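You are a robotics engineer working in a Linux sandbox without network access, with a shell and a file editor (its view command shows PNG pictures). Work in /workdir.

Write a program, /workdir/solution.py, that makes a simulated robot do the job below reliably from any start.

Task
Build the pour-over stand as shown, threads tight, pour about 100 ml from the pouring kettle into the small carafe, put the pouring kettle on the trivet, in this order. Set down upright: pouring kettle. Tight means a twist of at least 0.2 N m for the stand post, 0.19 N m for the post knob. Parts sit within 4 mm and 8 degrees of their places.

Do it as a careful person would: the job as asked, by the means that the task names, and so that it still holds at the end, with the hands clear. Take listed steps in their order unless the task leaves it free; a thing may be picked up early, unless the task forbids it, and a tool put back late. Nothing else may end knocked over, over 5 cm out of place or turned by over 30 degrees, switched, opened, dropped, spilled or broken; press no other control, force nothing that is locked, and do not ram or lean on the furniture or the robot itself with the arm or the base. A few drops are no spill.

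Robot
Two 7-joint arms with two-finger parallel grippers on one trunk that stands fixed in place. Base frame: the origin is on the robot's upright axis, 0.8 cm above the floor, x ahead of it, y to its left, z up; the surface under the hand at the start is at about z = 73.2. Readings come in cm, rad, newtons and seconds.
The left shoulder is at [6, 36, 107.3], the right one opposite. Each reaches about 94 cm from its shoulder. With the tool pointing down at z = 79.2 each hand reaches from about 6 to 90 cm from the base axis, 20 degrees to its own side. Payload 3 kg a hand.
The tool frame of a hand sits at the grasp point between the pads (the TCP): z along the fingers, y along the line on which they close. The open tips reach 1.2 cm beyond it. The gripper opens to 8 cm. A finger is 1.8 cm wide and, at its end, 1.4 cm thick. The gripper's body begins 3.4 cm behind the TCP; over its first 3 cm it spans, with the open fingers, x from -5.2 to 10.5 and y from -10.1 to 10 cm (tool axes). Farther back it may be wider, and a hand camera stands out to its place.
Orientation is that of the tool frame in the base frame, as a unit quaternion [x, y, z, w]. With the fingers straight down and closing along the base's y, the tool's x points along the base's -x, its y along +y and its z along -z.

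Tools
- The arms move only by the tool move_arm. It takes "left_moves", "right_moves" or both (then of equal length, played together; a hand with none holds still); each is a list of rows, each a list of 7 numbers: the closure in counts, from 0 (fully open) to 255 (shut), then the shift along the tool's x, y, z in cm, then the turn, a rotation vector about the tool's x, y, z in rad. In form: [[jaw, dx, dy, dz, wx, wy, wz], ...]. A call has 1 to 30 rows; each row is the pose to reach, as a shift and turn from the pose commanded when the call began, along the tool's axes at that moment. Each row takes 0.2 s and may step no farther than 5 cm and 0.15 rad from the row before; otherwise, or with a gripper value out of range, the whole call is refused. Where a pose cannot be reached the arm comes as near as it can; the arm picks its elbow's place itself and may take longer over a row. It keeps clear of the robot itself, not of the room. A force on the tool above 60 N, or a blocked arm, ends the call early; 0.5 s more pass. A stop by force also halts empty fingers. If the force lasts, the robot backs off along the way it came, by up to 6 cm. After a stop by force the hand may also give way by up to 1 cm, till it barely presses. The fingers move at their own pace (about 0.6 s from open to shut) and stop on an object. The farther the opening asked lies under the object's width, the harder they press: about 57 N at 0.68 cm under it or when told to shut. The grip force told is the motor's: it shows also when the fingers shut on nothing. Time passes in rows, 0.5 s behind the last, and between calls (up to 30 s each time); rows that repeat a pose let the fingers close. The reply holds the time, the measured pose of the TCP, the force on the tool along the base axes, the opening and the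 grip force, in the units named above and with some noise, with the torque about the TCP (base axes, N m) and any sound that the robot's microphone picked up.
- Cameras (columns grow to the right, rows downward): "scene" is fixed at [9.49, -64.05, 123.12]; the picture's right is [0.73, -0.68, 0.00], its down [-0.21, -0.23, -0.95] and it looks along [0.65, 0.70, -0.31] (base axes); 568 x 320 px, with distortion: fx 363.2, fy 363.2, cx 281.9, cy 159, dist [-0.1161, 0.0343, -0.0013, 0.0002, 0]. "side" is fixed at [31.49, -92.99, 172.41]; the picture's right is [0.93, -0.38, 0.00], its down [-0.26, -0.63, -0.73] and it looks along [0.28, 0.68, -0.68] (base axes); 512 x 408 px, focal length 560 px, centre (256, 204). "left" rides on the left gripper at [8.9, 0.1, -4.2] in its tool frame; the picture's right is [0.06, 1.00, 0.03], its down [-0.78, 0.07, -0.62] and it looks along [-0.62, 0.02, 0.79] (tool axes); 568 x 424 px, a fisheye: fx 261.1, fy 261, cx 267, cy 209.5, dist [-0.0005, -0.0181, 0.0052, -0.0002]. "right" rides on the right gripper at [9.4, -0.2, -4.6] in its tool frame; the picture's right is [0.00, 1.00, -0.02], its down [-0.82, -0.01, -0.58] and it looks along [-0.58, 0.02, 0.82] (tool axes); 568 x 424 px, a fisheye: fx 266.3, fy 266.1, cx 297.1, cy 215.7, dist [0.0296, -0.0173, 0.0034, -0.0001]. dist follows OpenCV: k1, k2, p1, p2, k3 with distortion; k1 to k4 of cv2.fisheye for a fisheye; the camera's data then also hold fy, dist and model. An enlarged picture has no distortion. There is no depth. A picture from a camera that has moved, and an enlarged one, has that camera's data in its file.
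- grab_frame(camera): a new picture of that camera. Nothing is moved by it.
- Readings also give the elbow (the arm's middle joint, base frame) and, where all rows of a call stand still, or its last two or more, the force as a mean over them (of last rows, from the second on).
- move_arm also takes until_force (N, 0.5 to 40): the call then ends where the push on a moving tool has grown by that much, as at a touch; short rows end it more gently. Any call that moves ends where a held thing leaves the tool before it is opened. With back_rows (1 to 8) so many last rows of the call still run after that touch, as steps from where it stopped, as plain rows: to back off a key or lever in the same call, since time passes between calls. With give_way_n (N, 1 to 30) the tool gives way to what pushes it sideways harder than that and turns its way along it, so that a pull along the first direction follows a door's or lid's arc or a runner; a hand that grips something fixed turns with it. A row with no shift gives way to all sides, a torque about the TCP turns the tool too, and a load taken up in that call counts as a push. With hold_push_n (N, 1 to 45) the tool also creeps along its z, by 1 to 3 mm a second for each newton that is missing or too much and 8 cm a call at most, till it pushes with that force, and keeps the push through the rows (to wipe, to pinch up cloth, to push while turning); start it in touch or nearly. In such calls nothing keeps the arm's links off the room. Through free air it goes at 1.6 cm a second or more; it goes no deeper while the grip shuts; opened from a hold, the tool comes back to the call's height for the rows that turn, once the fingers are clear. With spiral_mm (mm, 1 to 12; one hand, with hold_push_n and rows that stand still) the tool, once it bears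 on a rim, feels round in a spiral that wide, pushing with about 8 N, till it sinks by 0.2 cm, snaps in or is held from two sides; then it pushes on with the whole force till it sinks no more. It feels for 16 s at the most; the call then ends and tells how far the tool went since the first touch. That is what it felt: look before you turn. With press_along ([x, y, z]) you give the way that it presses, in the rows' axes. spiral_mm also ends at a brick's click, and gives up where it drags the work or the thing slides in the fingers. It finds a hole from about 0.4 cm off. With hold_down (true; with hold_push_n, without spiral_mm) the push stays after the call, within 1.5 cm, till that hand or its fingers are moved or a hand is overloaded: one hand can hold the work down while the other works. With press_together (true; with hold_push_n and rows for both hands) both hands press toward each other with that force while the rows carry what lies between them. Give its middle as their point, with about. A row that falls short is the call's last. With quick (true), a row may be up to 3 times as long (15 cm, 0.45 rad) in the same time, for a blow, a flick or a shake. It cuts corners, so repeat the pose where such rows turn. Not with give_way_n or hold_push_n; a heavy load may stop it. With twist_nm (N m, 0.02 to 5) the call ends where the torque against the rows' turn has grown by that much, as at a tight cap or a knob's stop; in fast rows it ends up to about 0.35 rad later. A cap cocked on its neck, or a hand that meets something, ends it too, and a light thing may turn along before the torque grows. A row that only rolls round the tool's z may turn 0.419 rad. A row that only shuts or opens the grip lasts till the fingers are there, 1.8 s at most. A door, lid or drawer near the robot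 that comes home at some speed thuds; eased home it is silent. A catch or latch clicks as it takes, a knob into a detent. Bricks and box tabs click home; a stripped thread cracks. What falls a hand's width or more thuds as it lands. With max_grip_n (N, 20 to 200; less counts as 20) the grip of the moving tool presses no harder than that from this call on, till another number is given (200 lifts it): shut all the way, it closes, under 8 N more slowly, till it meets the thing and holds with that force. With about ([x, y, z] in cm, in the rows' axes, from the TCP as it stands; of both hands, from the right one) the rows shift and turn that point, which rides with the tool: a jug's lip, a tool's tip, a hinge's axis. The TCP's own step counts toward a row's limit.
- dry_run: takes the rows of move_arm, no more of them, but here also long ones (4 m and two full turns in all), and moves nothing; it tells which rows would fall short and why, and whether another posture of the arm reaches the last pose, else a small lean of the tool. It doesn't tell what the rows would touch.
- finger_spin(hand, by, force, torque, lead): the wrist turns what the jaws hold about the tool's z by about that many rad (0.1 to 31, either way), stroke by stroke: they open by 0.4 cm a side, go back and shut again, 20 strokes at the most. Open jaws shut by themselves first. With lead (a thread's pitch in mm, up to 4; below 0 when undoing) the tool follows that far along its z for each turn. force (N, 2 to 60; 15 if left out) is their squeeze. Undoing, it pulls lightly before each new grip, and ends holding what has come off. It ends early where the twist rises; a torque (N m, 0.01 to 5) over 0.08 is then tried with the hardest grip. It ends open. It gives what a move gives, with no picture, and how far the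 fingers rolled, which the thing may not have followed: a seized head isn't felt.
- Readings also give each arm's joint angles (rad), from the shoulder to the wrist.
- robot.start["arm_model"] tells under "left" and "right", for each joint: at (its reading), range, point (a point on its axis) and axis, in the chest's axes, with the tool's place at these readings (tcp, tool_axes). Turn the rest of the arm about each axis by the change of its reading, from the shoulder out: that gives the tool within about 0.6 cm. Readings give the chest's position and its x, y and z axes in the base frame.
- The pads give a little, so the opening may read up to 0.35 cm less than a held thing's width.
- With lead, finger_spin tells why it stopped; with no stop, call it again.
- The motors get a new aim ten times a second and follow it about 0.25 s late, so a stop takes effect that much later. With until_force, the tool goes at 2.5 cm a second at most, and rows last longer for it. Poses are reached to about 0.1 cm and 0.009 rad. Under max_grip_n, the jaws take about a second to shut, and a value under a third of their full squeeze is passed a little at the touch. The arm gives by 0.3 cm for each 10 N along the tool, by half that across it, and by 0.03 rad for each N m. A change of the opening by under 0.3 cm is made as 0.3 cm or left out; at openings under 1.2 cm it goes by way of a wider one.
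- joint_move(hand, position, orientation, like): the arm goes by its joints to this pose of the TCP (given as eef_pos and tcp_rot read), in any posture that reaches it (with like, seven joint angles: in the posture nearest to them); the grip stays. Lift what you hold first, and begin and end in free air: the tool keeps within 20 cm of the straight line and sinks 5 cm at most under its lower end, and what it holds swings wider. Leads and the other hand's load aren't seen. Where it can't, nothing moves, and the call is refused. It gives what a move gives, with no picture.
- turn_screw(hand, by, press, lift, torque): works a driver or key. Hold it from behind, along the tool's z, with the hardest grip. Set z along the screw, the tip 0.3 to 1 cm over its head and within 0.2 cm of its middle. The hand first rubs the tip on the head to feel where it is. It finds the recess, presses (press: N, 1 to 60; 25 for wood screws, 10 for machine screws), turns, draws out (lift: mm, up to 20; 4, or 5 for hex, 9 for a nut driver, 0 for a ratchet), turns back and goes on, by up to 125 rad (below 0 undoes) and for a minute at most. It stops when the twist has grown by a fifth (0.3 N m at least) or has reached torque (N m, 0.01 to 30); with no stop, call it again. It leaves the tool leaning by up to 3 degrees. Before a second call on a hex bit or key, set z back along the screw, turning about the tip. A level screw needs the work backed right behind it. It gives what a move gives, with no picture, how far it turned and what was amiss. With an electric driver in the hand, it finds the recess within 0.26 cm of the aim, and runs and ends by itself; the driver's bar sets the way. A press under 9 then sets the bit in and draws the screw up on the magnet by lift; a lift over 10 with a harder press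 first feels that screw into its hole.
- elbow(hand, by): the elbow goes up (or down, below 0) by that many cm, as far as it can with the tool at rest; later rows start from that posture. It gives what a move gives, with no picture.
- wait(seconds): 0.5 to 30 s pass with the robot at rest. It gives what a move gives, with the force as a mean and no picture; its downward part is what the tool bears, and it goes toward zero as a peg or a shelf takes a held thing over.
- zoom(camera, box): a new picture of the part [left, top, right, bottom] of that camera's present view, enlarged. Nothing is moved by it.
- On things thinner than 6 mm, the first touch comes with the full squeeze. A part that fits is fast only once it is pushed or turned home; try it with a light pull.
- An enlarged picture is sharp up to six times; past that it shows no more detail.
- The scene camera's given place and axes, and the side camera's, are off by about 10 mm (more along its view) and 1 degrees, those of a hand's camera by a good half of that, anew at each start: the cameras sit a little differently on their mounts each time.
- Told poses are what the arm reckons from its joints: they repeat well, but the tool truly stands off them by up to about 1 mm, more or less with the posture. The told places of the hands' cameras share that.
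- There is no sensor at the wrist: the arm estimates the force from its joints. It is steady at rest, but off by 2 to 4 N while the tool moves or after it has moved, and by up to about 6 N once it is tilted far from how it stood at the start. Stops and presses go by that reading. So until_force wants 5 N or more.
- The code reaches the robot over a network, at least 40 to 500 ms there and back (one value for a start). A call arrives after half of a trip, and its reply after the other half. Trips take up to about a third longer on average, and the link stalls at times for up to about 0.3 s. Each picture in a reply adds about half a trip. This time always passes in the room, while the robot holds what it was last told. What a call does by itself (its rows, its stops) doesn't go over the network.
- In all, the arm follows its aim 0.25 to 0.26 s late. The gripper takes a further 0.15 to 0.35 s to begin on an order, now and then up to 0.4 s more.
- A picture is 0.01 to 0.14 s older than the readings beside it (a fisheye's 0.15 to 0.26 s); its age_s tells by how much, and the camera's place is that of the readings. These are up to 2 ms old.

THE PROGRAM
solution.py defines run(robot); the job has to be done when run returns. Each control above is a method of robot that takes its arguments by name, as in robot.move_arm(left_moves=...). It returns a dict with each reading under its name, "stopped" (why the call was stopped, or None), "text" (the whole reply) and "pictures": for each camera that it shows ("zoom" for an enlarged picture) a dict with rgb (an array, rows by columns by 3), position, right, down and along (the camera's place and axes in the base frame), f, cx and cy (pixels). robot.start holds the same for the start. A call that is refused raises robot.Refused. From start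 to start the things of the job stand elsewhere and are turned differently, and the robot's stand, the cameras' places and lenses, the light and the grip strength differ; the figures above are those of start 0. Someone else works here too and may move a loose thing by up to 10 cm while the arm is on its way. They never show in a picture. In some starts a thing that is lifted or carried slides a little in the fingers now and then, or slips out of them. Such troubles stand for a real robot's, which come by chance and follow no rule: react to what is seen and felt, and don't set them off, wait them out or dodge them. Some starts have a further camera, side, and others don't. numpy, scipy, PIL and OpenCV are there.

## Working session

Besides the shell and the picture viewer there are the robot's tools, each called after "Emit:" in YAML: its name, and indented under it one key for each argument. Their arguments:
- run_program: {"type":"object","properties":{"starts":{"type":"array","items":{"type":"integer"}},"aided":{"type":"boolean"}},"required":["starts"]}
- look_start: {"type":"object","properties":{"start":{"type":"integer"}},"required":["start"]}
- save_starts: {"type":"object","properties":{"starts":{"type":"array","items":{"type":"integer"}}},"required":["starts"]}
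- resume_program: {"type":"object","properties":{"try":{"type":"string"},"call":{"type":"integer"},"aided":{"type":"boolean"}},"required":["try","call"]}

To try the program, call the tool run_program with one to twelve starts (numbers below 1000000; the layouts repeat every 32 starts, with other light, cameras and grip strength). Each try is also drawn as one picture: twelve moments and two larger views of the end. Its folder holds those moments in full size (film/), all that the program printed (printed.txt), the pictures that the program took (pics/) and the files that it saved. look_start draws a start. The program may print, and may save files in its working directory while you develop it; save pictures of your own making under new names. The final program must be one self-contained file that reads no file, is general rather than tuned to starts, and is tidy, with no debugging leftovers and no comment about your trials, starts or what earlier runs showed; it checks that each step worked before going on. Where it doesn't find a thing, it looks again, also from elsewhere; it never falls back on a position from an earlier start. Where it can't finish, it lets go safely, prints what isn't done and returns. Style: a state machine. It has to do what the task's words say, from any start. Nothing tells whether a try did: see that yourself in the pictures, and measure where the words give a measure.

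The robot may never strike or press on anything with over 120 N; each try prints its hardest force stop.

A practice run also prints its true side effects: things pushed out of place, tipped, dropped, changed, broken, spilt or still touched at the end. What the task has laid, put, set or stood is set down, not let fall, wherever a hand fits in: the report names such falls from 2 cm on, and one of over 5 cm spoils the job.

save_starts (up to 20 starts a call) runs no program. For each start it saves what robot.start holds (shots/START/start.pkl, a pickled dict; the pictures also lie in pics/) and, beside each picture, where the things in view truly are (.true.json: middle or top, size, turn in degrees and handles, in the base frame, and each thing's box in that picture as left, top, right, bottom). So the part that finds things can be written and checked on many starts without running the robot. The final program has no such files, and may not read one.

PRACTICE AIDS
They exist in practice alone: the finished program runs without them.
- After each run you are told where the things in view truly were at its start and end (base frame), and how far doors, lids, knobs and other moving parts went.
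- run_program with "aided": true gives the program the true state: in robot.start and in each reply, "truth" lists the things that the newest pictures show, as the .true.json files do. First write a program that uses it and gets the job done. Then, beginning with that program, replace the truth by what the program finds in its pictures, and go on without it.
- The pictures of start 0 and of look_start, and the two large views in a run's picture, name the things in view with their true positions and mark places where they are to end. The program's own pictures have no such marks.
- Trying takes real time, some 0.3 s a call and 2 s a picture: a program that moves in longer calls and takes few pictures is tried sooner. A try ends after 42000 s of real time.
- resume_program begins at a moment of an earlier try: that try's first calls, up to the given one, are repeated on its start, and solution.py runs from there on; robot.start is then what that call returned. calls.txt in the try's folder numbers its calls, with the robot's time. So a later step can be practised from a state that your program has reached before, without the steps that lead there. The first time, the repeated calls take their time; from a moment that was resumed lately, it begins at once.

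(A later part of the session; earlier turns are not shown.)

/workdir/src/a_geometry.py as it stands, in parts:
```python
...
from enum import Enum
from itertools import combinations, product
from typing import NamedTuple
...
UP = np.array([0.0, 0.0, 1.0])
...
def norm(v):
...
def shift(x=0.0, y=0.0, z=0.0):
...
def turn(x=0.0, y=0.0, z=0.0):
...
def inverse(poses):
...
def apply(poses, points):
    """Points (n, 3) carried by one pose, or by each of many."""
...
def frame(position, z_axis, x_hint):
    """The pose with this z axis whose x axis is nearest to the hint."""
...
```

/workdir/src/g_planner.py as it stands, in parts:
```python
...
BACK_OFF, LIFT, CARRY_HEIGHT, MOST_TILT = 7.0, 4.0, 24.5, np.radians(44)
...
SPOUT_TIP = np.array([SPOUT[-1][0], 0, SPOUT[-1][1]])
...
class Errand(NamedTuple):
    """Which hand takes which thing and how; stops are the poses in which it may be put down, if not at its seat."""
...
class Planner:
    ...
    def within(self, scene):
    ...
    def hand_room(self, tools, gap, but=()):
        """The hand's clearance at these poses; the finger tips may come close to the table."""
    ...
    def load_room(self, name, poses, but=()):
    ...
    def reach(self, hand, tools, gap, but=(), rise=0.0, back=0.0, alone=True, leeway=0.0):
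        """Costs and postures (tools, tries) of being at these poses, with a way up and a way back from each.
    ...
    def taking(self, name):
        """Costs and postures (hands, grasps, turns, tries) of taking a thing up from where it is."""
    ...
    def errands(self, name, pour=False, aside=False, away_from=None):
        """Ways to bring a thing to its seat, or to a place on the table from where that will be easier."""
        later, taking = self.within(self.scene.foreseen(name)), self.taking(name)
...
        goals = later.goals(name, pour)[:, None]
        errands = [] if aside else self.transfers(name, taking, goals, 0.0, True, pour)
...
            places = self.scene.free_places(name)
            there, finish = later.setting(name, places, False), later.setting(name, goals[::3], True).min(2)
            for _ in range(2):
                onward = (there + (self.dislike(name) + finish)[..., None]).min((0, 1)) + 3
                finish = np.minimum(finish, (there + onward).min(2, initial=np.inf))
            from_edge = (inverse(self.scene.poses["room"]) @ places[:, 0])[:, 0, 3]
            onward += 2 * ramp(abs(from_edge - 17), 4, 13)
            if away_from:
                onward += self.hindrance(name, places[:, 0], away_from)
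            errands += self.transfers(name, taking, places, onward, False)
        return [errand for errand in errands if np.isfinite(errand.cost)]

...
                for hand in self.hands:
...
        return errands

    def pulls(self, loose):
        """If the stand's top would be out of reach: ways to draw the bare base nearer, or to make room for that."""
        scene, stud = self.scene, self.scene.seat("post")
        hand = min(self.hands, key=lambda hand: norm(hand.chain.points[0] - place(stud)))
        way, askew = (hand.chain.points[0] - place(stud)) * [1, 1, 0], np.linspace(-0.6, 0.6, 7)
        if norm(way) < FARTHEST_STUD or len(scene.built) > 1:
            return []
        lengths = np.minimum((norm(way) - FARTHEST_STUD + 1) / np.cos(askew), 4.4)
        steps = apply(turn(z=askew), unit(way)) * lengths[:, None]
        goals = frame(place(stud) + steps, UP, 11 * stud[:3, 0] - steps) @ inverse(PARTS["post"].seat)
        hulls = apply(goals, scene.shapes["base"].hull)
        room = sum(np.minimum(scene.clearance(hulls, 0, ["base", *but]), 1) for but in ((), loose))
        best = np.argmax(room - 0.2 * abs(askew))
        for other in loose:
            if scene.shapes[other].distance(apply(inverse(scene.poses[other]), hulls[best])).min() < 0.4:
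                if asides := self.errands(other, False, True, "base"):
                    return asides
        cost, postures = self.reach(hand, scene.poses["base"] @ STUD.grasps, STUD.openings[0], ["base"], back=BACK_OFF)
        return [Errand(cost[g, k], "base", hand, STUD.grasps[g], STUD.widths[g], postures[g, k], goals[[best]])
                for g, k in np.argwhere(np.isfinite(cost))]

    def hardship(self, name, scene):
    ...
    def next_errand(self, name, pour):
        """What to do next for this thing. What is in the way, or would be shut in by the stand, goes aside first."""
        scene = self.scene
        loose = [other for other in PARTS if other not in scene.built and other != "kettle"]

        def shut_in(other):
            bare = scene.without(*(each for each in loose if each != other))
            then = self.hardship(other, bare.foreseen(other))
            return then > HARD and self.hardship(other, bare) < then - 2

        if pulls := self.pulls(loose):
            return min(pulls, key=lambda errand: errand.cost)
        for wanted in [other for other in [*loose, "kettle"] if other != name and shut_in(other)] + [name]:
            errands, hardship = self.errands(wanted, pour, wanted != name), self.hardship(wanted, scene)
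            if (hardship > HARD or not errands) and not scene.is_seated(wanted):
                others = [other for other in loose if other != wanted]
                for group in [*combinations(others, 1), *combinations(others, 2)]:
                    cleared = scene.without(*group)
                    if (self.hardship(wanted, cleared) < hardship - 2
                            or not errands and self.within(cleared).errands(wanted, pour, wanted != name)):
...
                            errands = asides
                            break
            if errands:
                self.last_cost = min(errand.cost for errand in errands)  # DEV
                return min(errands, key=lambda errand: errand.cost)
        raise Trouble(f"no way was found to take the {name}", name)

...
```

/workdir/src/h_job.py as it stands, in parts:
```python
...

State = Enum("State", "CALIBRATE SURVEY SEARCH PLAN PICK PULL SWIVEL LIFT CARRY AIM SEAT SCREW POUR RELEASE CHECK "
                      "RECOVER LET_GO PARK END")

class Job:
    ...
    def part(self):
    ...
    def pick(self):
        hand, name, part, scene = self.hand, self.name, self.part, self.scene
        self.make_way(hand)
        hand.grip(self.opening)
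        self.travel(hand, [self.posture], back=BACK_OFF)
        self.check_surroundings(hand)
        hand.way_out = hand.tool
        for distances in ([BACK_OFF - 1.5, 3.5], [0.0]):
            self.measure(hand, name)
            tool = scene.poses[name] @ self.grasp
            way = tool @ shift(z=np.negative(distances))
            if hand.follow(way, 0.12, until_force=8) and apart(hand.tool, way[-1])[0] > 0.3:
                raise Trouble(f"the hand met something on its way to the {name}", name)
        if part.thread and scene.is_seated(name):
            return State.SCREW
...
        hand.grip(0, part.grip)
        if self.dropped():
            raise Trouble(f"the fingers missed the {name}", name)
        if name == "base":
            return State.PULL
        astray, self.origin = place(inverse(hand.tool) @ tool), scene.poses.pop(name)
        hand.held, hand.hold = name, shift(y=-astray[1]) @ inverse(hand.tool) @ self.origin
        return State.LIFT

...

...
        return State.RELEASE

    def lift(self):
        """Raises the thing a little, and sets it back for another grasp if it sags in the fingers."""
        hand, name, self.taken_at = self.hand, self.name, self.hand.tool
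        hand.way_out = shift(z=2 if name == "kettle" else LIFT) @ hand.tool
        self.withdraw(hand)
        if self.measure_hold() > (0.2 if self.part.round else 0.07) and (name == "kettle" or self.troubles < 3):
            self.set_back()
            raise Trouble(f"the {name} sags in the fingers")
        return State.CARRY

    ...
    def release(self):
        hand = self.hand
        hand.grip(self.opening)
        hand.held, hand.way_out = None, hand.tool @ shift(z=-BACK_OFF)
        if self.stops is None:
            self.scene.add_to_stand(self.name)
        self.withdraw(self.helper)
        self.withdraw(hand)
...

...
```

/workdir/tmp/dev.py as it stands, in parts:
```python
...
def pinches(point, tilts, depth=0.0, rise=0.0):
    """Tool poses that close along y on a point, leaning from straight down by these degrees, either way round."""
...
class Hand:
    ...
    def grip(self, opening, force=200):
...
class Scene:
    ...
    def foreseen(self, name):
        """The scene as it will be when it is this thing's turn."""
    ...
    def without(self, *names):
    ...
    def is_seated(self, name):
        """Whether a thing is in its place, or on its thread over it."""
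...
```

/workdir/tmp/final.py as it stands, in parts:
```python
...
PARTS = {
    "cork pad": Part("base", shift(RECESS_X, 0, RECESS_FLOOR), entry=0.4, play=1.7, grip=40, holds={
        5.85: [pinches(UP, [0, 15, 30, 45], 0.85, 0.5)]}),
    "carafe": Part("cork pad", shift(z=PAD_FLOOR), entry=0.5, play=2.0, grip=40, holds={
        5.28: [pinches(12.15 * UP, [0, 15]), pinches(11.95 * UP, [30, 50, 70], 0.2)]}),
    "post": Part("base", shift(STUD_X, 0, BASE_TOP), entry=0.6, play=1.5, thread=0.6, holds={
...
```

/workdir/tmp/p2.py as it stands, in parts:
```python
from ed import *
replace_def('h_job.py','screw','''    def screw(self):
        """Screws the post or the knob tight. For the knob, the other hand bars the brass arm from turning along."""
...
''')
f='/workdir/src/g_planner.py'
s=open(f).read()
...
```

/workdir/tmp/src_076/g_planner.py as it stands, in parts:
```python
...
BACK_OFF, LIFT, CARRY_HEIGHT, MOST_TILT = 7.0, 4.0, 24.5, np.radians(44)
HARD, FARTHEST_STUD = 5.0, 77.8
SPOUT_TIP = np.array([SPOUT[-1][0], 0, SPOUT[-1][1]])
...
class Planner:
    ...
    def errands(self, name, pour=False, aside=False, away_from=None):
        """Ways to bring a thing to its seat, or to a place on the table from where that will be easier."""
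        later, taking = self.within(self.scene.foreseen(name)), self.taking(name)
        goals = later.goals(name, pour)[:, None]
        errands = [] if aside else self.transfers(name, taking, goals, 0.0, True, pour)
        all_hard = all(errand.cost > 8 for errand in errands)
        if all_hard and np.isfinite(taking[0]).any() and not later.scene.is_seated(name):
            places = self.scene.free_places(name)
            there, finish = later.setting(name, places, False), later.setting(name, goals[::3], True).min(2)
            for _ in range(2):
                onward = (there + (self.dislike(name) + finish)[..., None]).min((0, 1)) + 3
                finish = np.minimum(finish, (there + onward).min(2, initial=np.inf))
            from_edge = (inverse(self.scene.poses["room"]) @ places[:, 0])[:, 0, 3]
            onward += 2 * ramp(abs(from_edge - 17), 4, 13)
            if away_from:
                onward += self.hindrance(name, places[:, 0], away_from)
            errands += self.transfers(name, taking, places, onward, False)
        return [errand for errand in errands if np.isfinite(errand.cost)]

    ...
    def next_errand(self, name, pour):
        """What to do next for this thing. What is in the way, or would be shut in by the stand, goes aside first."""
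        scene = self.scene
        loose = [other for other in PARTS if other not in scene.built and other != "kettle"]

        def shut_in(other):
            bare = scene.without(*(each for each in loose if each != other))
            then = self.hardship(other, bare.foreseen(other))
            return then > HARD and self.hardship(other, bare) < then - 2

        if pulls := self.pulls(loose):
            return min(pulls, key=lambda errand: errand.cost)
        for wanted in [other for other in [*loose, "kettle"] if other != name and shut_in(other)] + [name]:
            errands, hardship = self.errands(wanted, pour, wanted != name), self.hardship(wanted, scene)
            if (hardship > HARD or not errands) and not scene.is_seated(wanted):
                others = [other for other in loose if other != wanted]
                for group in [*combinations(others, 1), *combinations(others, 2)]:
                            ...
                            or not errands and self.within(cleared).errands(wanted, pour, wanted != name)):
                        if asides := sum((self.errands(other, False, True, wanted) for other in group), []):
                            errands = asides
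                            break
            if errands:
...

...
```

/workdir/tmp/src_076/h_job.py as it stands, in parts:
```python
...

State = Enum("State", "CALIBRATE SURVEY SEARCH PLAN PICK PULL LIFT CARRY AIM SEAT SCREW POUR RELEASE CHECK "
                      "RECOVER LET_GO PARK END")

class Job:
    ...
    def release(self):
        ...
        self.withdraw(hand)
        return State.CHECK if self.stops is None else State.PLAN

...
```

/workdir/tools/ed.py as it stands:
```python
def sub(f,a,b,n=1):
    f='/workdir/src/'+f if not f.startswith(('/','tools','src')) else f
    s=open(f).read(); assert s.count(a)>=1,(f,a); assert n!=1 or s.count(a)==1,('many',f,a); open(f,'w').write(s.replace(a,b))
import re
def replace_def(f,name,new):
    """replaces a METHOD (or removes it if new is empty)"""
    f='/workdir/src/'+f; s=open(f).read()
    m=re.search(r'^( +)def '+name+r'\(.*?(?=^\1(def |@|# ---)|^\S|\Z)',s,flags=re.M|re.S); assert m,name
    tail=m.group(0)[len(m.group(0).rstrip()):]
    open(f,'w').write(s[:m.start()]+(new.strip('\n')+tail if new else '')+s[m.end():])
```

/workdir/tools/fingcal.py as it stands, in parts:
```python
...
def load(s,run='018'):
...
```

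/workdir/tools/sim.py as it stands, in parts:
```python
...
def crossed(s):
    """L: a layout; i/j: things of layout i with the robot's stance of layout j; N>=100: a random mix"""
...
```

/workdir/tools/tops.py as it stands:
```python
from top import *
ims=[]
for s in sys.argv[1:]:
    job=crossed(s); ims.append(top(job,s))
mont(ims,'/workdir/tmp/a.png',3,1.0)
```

```bash
cd /workdir && grep -c swivel src/g_planner.py src/h_job.py; PYTHONPATH=tools python - <<'E'
from ed import sub
sub('g_planner.py','HARD, FARTHEST_STUD = 5.0, 77.8','HARD, FARTHEST_STUD, ASTRIDE = 5.0, 77.8, 8.0')
sub('g_planner.py','''        later, taking = self.within(self.scene.foreseen(name)), self.taking(name)
''','''        later, taking = self.within(self.scene.foreseen(name)), self.taking(name)
        if not np.isfinite(taking[0]).any():
            return self.swivels() if name == "post" and abs(self.scene.poses[name][2, 2]) < 0.5 else []
''')
sub('g_planner.py','''        all_hard = all(errand.cost > 8 for errand in errands)
        if all_hard and np.isfinite(taking[0]).any() and not later.scene.is_seated(name):''','''        if all(errand.cost > 8 for errand in errands) and not later.scene.is_seated(name):''')
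sub('g_planner.py','''    def pulls(self, loose):''','''    def swivels(self):
        """Ways to swing the lying post round on the table, by closing the fingers on it askew."""
        scene, at, errands = self.scene, self.scene.poses["post"], []
        for height, swing in product((4.6, 6.5, 10, 11.5), (-0.95, -0.75, -0.5, 0.5, 0.75, 0.95)):
            pivots = frame(apply(at, height * UP), UP, at[:3, 2]) @ turn(z=swing * np.linspace(0, 1, 6))
            poses = pivots[1:] @ inverse(pivots[0]) @ at
            middle = apply(inverse(scene.poses["room"]) @ poses[-1], [4.5 * UP, 10.5 * UP])
            if np.all(middle[:, :2] * [1, -1] > 0.3) and self.load_room("post", shift(z=1) @ poses).min() > -0.2:
                tools = pivots[-1] @ pinches(0 * UP, [0, -15, 15, -30, 30, -40, 40], 0.5)
                for hand in self.hands:
                    cost, postures = self.reach(hand, tools, ASTRIDE, rise=LIFT, back=BACK_OFF)
                    errands += [Errand(cost[g, k], "post", hand, inverse(at) @ tools[g], ASTRIDE, postures[g, k],
                                       poses[-1:]) for g, k in np.argwhere(np.isfinite(cost))]
        return errands

    def pulls(self, loose):''')
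sub('g_planner.py','''                        if asides := sum((self.errands(other, False, True, wanted) for other in group), []):
''','''                        firsts = [first for first, second in zip(group, group[::-1])
                                  if first == second or self.hardship(second, scene.without(first)) < np.inf]
                        if asides := sum((self.errands(first, False, True, wanted) for first in firsts), []):
''')
sub('a_geometry.py','import combinations','import combinations, product')
sub('h_job.py','''PICK PULL LIFT CARRY AIM SEAT SCREW POUR RELEASE CHECK "
                      "RECOVER''','''PICK PULL SWIVEL LIFT CARRY AIM SEAT SCREW POUR RELEASE CHECK "
                      "RECOVER''')
sub('h_job.py','''        hand.grip(0, part.grip)
''','''        if self.width == ASTRIDE:
            return State.SWIVEL
        hand.grip(0, part.grip)
''')
sub('h_job.py','''    def lift(self):''','''    def swivel(self):
        """Swings the lying post round between the closing fingers, so that it can be taken."""
        for opening in (5.5, 3.5, 0):
            self.hand.grip(opening, 20)
        self.scene.poses["post"], self.lost = self.stops[0], ["post"]
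        return State.RELEASE

    def lift(self):''')
sub('h_job.py','return State.CHECK if self.stops is None else State.PLAN','return State.CHECK if self.stops is None else State.SEARCH')
E
python tools/build.py dev bad=9 out=tmp/dev.py && cd tools && timeout 550 python sim.py 193 195 210 220 223 250 272 276 281 377 104 127 140 161 162 163 164 172 | sed 's/(PLAN: no way was found to take the post) //' | cut -c1-230
```

```text
src/g_planner.py:0
src/h_job.py:0
2295 lines
193 cork:R3.3 cara:Lv(6)13.0 cara:R1.6 drip:Rv(20)31.8 post:Lv(10)2.3 post:Lv(6)11.4 post:R1.6 bras:R2.0 knob:R2.7 stop9.8@60/3/-30 drip:R1.8 kett:R3.1 view1.1 | swing 176 cpu 49
195 cara:Rv(19)8.4 cork:R3.1 cara:R1.6 post:Rv(14)2.1 post:Lv(13)16.0 post:Rv(16)8.7 post:R1.7 bras:R1.6 knob:R2.1 stop4.6@105/3/-15 drip:R2.0 kett:R3.8 view0.9 | swing 150 cpu 44
210 cork:R1.8 cara:R1.6 post:Rv(10)1.9 post:Rv(17)19.6 post:Rv(16)8.0 post:R1.6 bras:R1.7 knob:R2.1 stop4.7@105/3/-15 drip:R1.9 kett:R4.4 view1.1 | swing 130 cpu 48
220 base:Rv(20)0.0 knob:Rv(6)10.2 cara:Rv(14)8.6 cork:L3.2 cara:R1.6 (PLAN: no way was found to take the post) TROUBLE | swing 51 cpu 21
223 cork:L2.7 cara:L1.6 post:Lv(7)3.3 post:Lv(16)14.8 post:Lv(19)8.4 post:L1.7 bras:L2.3 drip:Lv(7)8.9 knob:L2.2 stop2.7@135/27/0 drip:L1.7 kett:Rv(19)8.1 kett:R3.5 view1.1 | swing 175 cpu 52
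250 cork:R1.8 cara:L2.4 post:Lv(17)2.5 post:Lv(13)15.8 post:Lv(16)8.4 post:L1.6 bras:L1.8 knob:L2.1 stop2.8@135/27/0 drip:L1.7 kett:R3.3 view1.1 | swing 160 cpu 37
272 cork:L1.8 cara:L1.6 (PLAN: no way was found to take the post) TROUBLE | swing 18 cpu 9
276 drip:Rv(20)11.4 cara:Rv(7)8.8 cork:R2.1 cara:R1.6 post:Lv(10)2.0 post:Lv(13)11.1 post:R2.2 bras:R1.6 knob:R2.1 stop9.8@60/3/-30 drip:R1.8 kett:Rv(22)8.6 kett:R3.3 view3.1 | swing 161 cpu 58
281 base:Rv(20)0.0 cork:R2.1 cara:R1.9 post:Lv(12)7.7 post:Lv(6)12.4 post:R1.8 bras:R1.9 knob:Lv(9)8.5 knob:R2.5 stop5.6@68/3/-30 drip:L1.8 kett:R5.1 view1.0 | swing 174 cpu 33
377 base:Rv(20)0.0 cork:R4.1 cara:R1.6 (PLAN: no way was found to take the post) TROUBLE | swing 19 cpu 9
104 cork:R1.9 cara:R2.0 post:Rv(9)17.2 post:Rv(13)9.7 post:R1.7 bras:R1.6 knob:R2.1 stop5.7@90/3/-30 drip:R1.7 kett:R7.7 view0.9 | swing 133 cpu 32
127 base:Rv(20)0.0 cork:R2.5 cara:L2.6 post:Lv(4)12.6 post:R1.8 bras:R1.8 knob:R2.4 stop5.6@68/3/-30 drip:L1.7 kett:R3.1 view1.7 | swing 128 cpu 26
140 drip:Rv(20)7.2 cork:R1.9 cara:Lv(15)10.9 cara:R1.6 (PLAN: no way was found to take the post) TROUBLE | swing 45 cpu 19
161 cork:L3.0 cara:R1.8 drip:Lv(7)33.0 post:Lv(19)2.5 post:Lv(16)20.2 post:Rv(17)8.5 post:L1.8 bras:L1.8 knob:L2.4 stop3.6@135/27/0 drip:L1.7 kett:R4.3 view1.1 | swing 172 cpu 41
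162 cork:L1.9 cara:L1.6 bras:Lv(7)7.6 post:Lv(6)18.9 post:Lv(7)10.3 post:L1.7 bras:L1.7 knob:Lv(6)9.6 knob:L2.1 stop2.7@135/27/0 drip:L1.7 kett:L3.1 view1.0 | swing 142 cpu 54
163 cork:L3.0 cara:L1.9 drip:Lv(10)32.3 post:Lv(19)5.4 post:Lv(13)15.8 post:L1.9 bras:R4.7 knob:Lv(24)11.0 knob:L2.5 stop3.3@105/3/0 drip:L1.7 kett:R3.8 view1.1 | swing 196 cpu 39
164 cork:L2.4 cara:L1.6 post:Lv(32)1.7 post:Lv(12)14.2 post:L1.6 bras:L1.7 knob:L6.0 stop2.7@135/27/0 drip:L1.8 kett:R3.3 view1.2 | swing 133 cpu 28
172 cork:L1.8 cara:L2.0 (PLAN: no way was found to take the post) TROUBLE | swing 29 cpu 9
```

```bash
cd /workdir/tools && timeout 200 python tops.py 220 272 377 140 172 368 && cat > p4.py <<'E'
from post1 import *
for s in sys.argv[1:]:
    job=crossed(s); sc=job.scene.foreseen('post'); loose=[o for o in PARTS if o not in sc.built and o not in('kettle','post')]; sc=sc.without(*loose); pl=job.planner.within(sc); at=sc.poses['post']; R=inverse(sc.poses['room'])
    print('==',s,apply(R@at,[0*UP,17.9*UP])[:,:2].round(1).tolist(),'shoulder',[norm((h.chain.points[0]-apply(at,8*UP))[:2]).round() for h in job.hands],'hard',pl.taking('post')[0].min(),len(pl.swivels()))
    for height in (4.6,6.5,10,11.5):
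        row=[]
        for swing in (-0.95,-0.75,-0.5,0.5,0.75,0.95):
            pivots = frame(apply(at, height * UP), UP, at[:3, 2]) @ turn(z=swing * np.linspace(0, 1, 6)); poses = pivots[1:] @ inverse(pivots[0]) @ at
            middle = apply(R @ poses[-1], [4.5 * UP, 10.5 * UP]); tools = pivots[-1] @ pinches(0 * UP, [0, -15, 15, -30, 30, -40, 40], 0.5)
            row.append('%4.1f/%4.1f/%4.1f/%4.1f'%((middle[:,:2]*[1,-1]).min(),pl.load_room('post',shift(z=1)@poses).min(),pl.hand_room(tools,8).max(),pl.hand_room(tools,8,['post']).max()))
        print(height,' | '.join(row))
E
python p4.py 220 272 377 140 172
```

```text
== 220 [[-0.4, 2.6], [14.4, -7.4]] shoulder [np.float64(63.0), np.float64(86.0)] hard inf 0
4.6 -0.1/ 1.0/-0.0/ 2.0 | -0.1/ 1.0/ 0.4/ 1.5 | -0.1/ 1.0/-0.2/-0.2 | -0.0/ 1.0/-0.1/ 1.2 | -1.0/ 0.7/ 0.7/ 2.0 | -2.1/-1.3/ 0.0/ 1.8
6.5 -1.0/ 0.9/ 0.7/ 1.8 | -0.9/ 1.0/ 0.7/ 1.4 | -0.8/ 1.0/ 0.3/ 0.9 |  0.8/ 1.0/-0.8/-0.2 |  0.4/ 1.0/-0.2/ 1.8 | -0.4/ 0.4/ 0.5/ 1.3
10 -2.5/-1.9/ 0.7/ 1.9 | -2.4/ 0.1/ 1.1/ 1.9 | -1.9/ 1.0/ 0.7/ 1.2 |  2.4/ 1.0/-0.1/-0.1 |  2.5/ 1.0/ 0.1/ 1.2 |  2.8/ 1.0/ 0.1/ 1.7
11.5 -3.2/-3.1/ 0.7/ 1.9 | -3.0/-0.9/ 1.3/ 1.9 | -2.4/ 0.6/ 1.1/ 1.5 |  2.2/ 1.0/-0.5/-0.5 |  2.2/ 1.0/-0.1/ 0.0 |  2.6/ 1.0/ 0.1/ 1.6
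== 272 [[14.7, 0.5], [31.3, -6.0]] shoulder [np.float64(65.0), np.float64(103.0)] hard inf 0
4.6  1.0/-0.4/-0.0/ 0.6 |  1.0/-0.4/-0.8/-0.8 |  1.1/-0.1/-0.8/-0.8 |  0.4/ 1.0/-0.8/-0.8 | -1.0/-0.3/-0.4/-0.4 | -2.1/-2.6/-0.8/-0.8
6.5 -0.1/-1.6/ 0.6/ 1.3 |  0.0/-1.4/-0.3/-0.3 |  0.3/-0.9/-0.2/-0.2 |  1.3/ 1.0/-0.9/-0.9 |  0.4/ 1.0/-0.4/-0.4 | -0.4/-0.9/-0.1/-0.1
10 -2.2/-3.7/ 0.7/ 1.9 | -1.8/-3.3/ 1.0/ 1.0 | -1.1/-2.3/ 0.3/ 1.1 |  3.0/ 1.0/-1.1/-1.1 |  2.9/ 1.0/-1.1/-1.1 |  2.8/ 1.0/-0.1/-0.1
11.5 -3.1/-4.6/ 0.7/ 1.9 | -2.7/-4.1/ 1.1/ 1.6 | -1.7/-2.9/ 0.6/ 1.7 |  3.8/ 1.0/-1.2/-1.2 |  4.0/ 1.0/-1.2/-1.2 |  4.2/ 1.0/-0.2/-0.2
== 377 [[11.4, 0.9], [27.8, -6.1]] shoulder [np.float64(76.0), np.float64(94.0)] hard inf 0
4.6  0.8/-0.7/-0.0/ 0.5 |  0.8/-0.7/-0.8/-0.8 |  0.8/-0.4/-0.8/-0.8 |  0.3/ 1.0/-0.8/-0.8 | -1.1/-0.2/-0.4/-0.4 | -2.2/-2.5/-0.8/-0.8
6.5 -0.3/-1.8/ 0.6/ 1.3 | -0.2/-1.7/-0.2/-0.2 |  0.1/-1.1/-0.3/-0.3 |  1.3/ 1.0/-0.9/-0.9 |  0.3/ 1.0/-0.6/-0.6 | -0.4/-0.8/-0.1/-0.1
10 -2.4/-3.8/ 0.7/ 1.9 | -2.0/-3.5/ 1.1/ 1.1 | -1.3/-2.5/ 0.3/ 1.1 |  3.0/ 1.0/-1.1/-1.1 |  2.8/ 1.0/-1.1/-1.1 |  2.7/ 1.0/-0.1/-0.1
11.5 -3.2/-4.7/ 0.7/ 1.9 | -2.8/-4.3/ 1.1/ 1.7 | -1.9/-3.1/ 0.6/ 1.7 |  3.7/ 1.0/-1.2/-1.2 |  3.9/ 1.0/-1.2/-1.2 |  4.1/ 1.0/-0.4/-0.4
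== 140 [[5.4, -2.7], [23.2, -4.1]] shoulder [np.float64(73.0), np.float64(83.0)] hard inf 0
4.6  3.0/ 1.0/-0.0/ 0.8 |  3.0/ 1.0/ 0.2/ 0.7 |  3.0/ 1.0/-0.4/-0.4 |  0.6/ 1.0/-0.1/ 1.2 | -0.6/-1.7/ 0.5/ 1.8 | -1.5/-3.5/ 0.0/ 1.6
6.5  1.5/ 0.1/ 0.4/ 1.0 |  1.7/ 0.6/ 0.2/ 0.9 |  2.1/ 1.0/-0.6/-0.6 |  1.6/ 1.0/-0.8/-0.6 |  0.7/-0.3/-0.2/ 1.4 |  0.1/-1.9/ 0.5/ 1.4
10 -1.2/-2.6/ 0.6/ 1.3 | -0.6/-1.7/ 0.4/ 1.2 |  0.5/ 0.0/-0.1/-0.1 |  3.3/ 1.0/-1.1/-1.1 |  3.2/ 1.0/-0.1/-0.1 |  3.1/ 1.0/-0.3/ 1.5
11.5 -2.4/-3.8/ 0.6/ 1.4 | -1.6/-2.6/ 0.8/ 1.3 | -0.2/-0.7/-0.2/-0.2 |  4.0/ 1.0/-1.2/-1.2 |  4.2/ 1.0/-0.1/ 0.0 |  4.4/ 1.0/ 0.1/ 1.6
== 172 [[14.0, -0.6], [31.5, -4.4]] shoulder [np.float64(62.0), np.float64(104.0)] hard inf 0
4.6  1.5/ 0.1/-0.2/-0.2 |  1.5/ 0.2/-0.4/-0.4 |  1.6/ 0.7/-0.8/-0.8 | -0.0/ 1.0/-0.8/-0.8 | -1.4/-1.7/-0.1/-0.1 | -2.3/-3.8/-0.8/-0.8
6.5  0.2/-1.3/ 0.2/ 0.2 |  0.4/-0.9/-0.0/-0.0 |  0.7/-0.1/-0.9/-0.9 |  0.9/ 1.0/-0.9/-0.9 | -0.0/-0.3/-0.5/-0.5 | -0.7/-2.1/-0.9/-0.9
10 -2.3/-3.8/ 0.6/ 1.0 | -1.8/-3.0/ 0.3/ 0.7 | -0.8/-1.7/-0.1/-0.1 |  2.6/ 1.0/-1.1/-1.1 |  2.5/ 1.0/-0.1/-0.1 |  2.4/ 1.0/-0.9/-0.3
11.5 -3.3/-4.8/ 0.6/ 1.3 | -2.7/-4.0/ 0.8/ 1.0 | -1.5/-2.3/-0.2/-0.2 |  3.4/ 1.0/-1.2/-1.2 |  3.6/ 1.0/-0.2/-0.2 |  3.7/ 1.0/-0.2/ 0.0
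```

View /workdir/tmp/a.png

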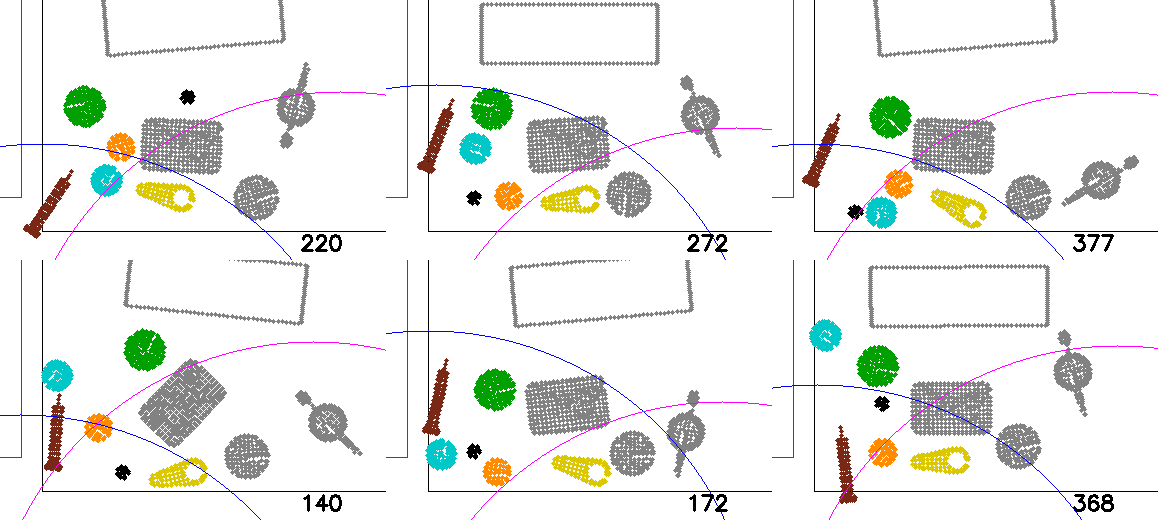

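```bash
cd /workdir && PYTHONPATH=tools python - <<'E'
from ed import sub
sub('g_planner.py','product((4.6, 6.5, 10, 11.5), (-0.95, -0.75, -0.5, 0.5, 0.75, 0.95))','product((5, 6.5, 8, 10, 11.5), (-0.95, -0.8, -0.6, 0.6, 0.8, 0.95))')
sub('g_planner.py','pinches(0 * UP, [0, -15, 15, -30, 30, -40, 40], 0.5)','pinches(0 * UP, range(-50, 51, 10), 0.5)')
sub('g_planner.py','ASTRIDE, rise=LIFT, back=BACK_OFF)','ASTRIDE, back=BACK_OFF, leeway=0.2)')
E
python tools/build.py dev bad=9 && cd tools && timeout 550 python sim.py 193 195 210 220 223 250 272 276 281 377 140 161 163 164 172 | sed 's/(PLAN: no way was found to take the post) //' | sed 's/bras:[LR][0-9].*|/|/' | cut -c1-200; python - <<'E'
import pickle,numpy as np
R=pickle.load(open('/workdir/tmp/cols.pkl','rb')); T={}
for r in R: T.setdefault(r['s'],{})[r['k']]=r['table']
S=np.array(list(T)); A=np.array([np.mean(list(v.values()),0) for v in T.values()])
for k,n in enumerate(('light','red','yellow')):
    o=np.argsort(A[:,k]); print(n,[(int(S[i]),int(S[i]%32),round(float(A[i,k]),2)) for i in np.r_[o[:3],o[-3:]]])
E
```

```text
2295 lines
193 cork:R3.3 cara:Lv(6)13.0 cara:R1.6 drip:Rv(20)31.8 post:Lv(11)2.6 post:Lv(6)11.2 post:R1.6 | swing 174 cpu 47
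195 cara:Rv(19)8.4 cork:R3.1 cara:R1.6 post:Lv(14)1.8 post:Lv(13)16.5 post:Rv(16)8.7 post:R1.7 | swing 145 cpu 44
210 cork:R1.8 cara:R1.6 post:Rv(10)2.0 post:Rv(17)19.6 post:Rv(16)8.0 post:R1.6 | swing 129 cpu 49
220 base:Rv(20)0.0 knob:Rv(6)10.2 cara:Rv(14)8.6 cork:L3.2 cara:R1.6 post:Lv(-1)2.4 post:Lv(9)16.0 post:Lv(4)10.6 post:R1.8 | swing 180 cpu 55
223 cork:L2.7 cara:L1.6 post:Lv(10)2.4 post:Lv(16)19.9 post:Lv(19)8.4 post:L1.7 | swing 176 cpu 52
250 cork:R1.8 cara:L2.4 post:Lv(17)1.9 post:Lv(13)15.8 post:Lv(16)8.4 post:L1.6 | swing 160 cpu 36
272 cork:L1.8 cara:L1.6 (PLAN: no way was found to take the post) TROUBLE | swing 18 cpu 8
276 drip:Rv(20)11.4 cara:Rv(7)8.8 cork:R2.1 cara:R1.6 post:Lv(10)1.5 post:Lv(13)13.9 post:R2.2 | swing 175 cpu 60
281 base:Rv(20)0.0 cork:R2.1 cara:R1.9 post:Lv(12)4.6 post:Lv(6)12.4 post:R1.8 | swing 175 cpu 34
377 base:Rv(20)0.0 cork:R4.1 cara:R1.6 (PLAN: no way was found to take the post) TROUBLE | swing 19 cpu 9
140 drip:Rv(20)7.2 cork:R1.9 cara:Lv(15)10.9 cara:R1.6 post:Lv(9)3.9 post:Lv(4)13.7 post:R1.6 | swing 169 cpu 52
161 cork:L3.0 cara:R1.8 drip:Lv(7)33.0 post:Lv(19)2.0 post:Lv(16)20.1 post:Rv(17)8.5 post:L1.8 | swing 171 cpu 41
163 cork:L3.0 cara:L1.9 drip:Lv(10)32.3 post:Lv(19)3.9 post:Lv(17)16.3 post:Lv(13)9.3 post:L1.9 | swing 162 cpu 44
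164 cork:L2.4 cara:L1.6 post:Lv(32)1.5 post:Lv(12)14.0 post:L1.6 | swing 133 cpu 27
172 cork:L1.8 cara:L2.0 (PLAN: no way was found to take the post) TROUBLE | swing 29 cpu 9
light [(1004, 12, 4.63), (24, 24, 4.69), (1110, 22, 4.69), (1050, 26, 5.28), (1117, 29, 5.3), (1029, 5, 5.31)]
red [(1039, 15, 0.04), (1075, 19, 0.05), (1010, 18, 0.06), (1141, 21, 0.37), (1127, 7, 0.37), (1049, 25, 0.38)]
yellow [(1071, 15, 0.31), (7, 7, 0.32), (1047, 23, 0.32), (15, 15, 0.91), (1013, 21, 0.95), (31, 31, 1.04)]
```

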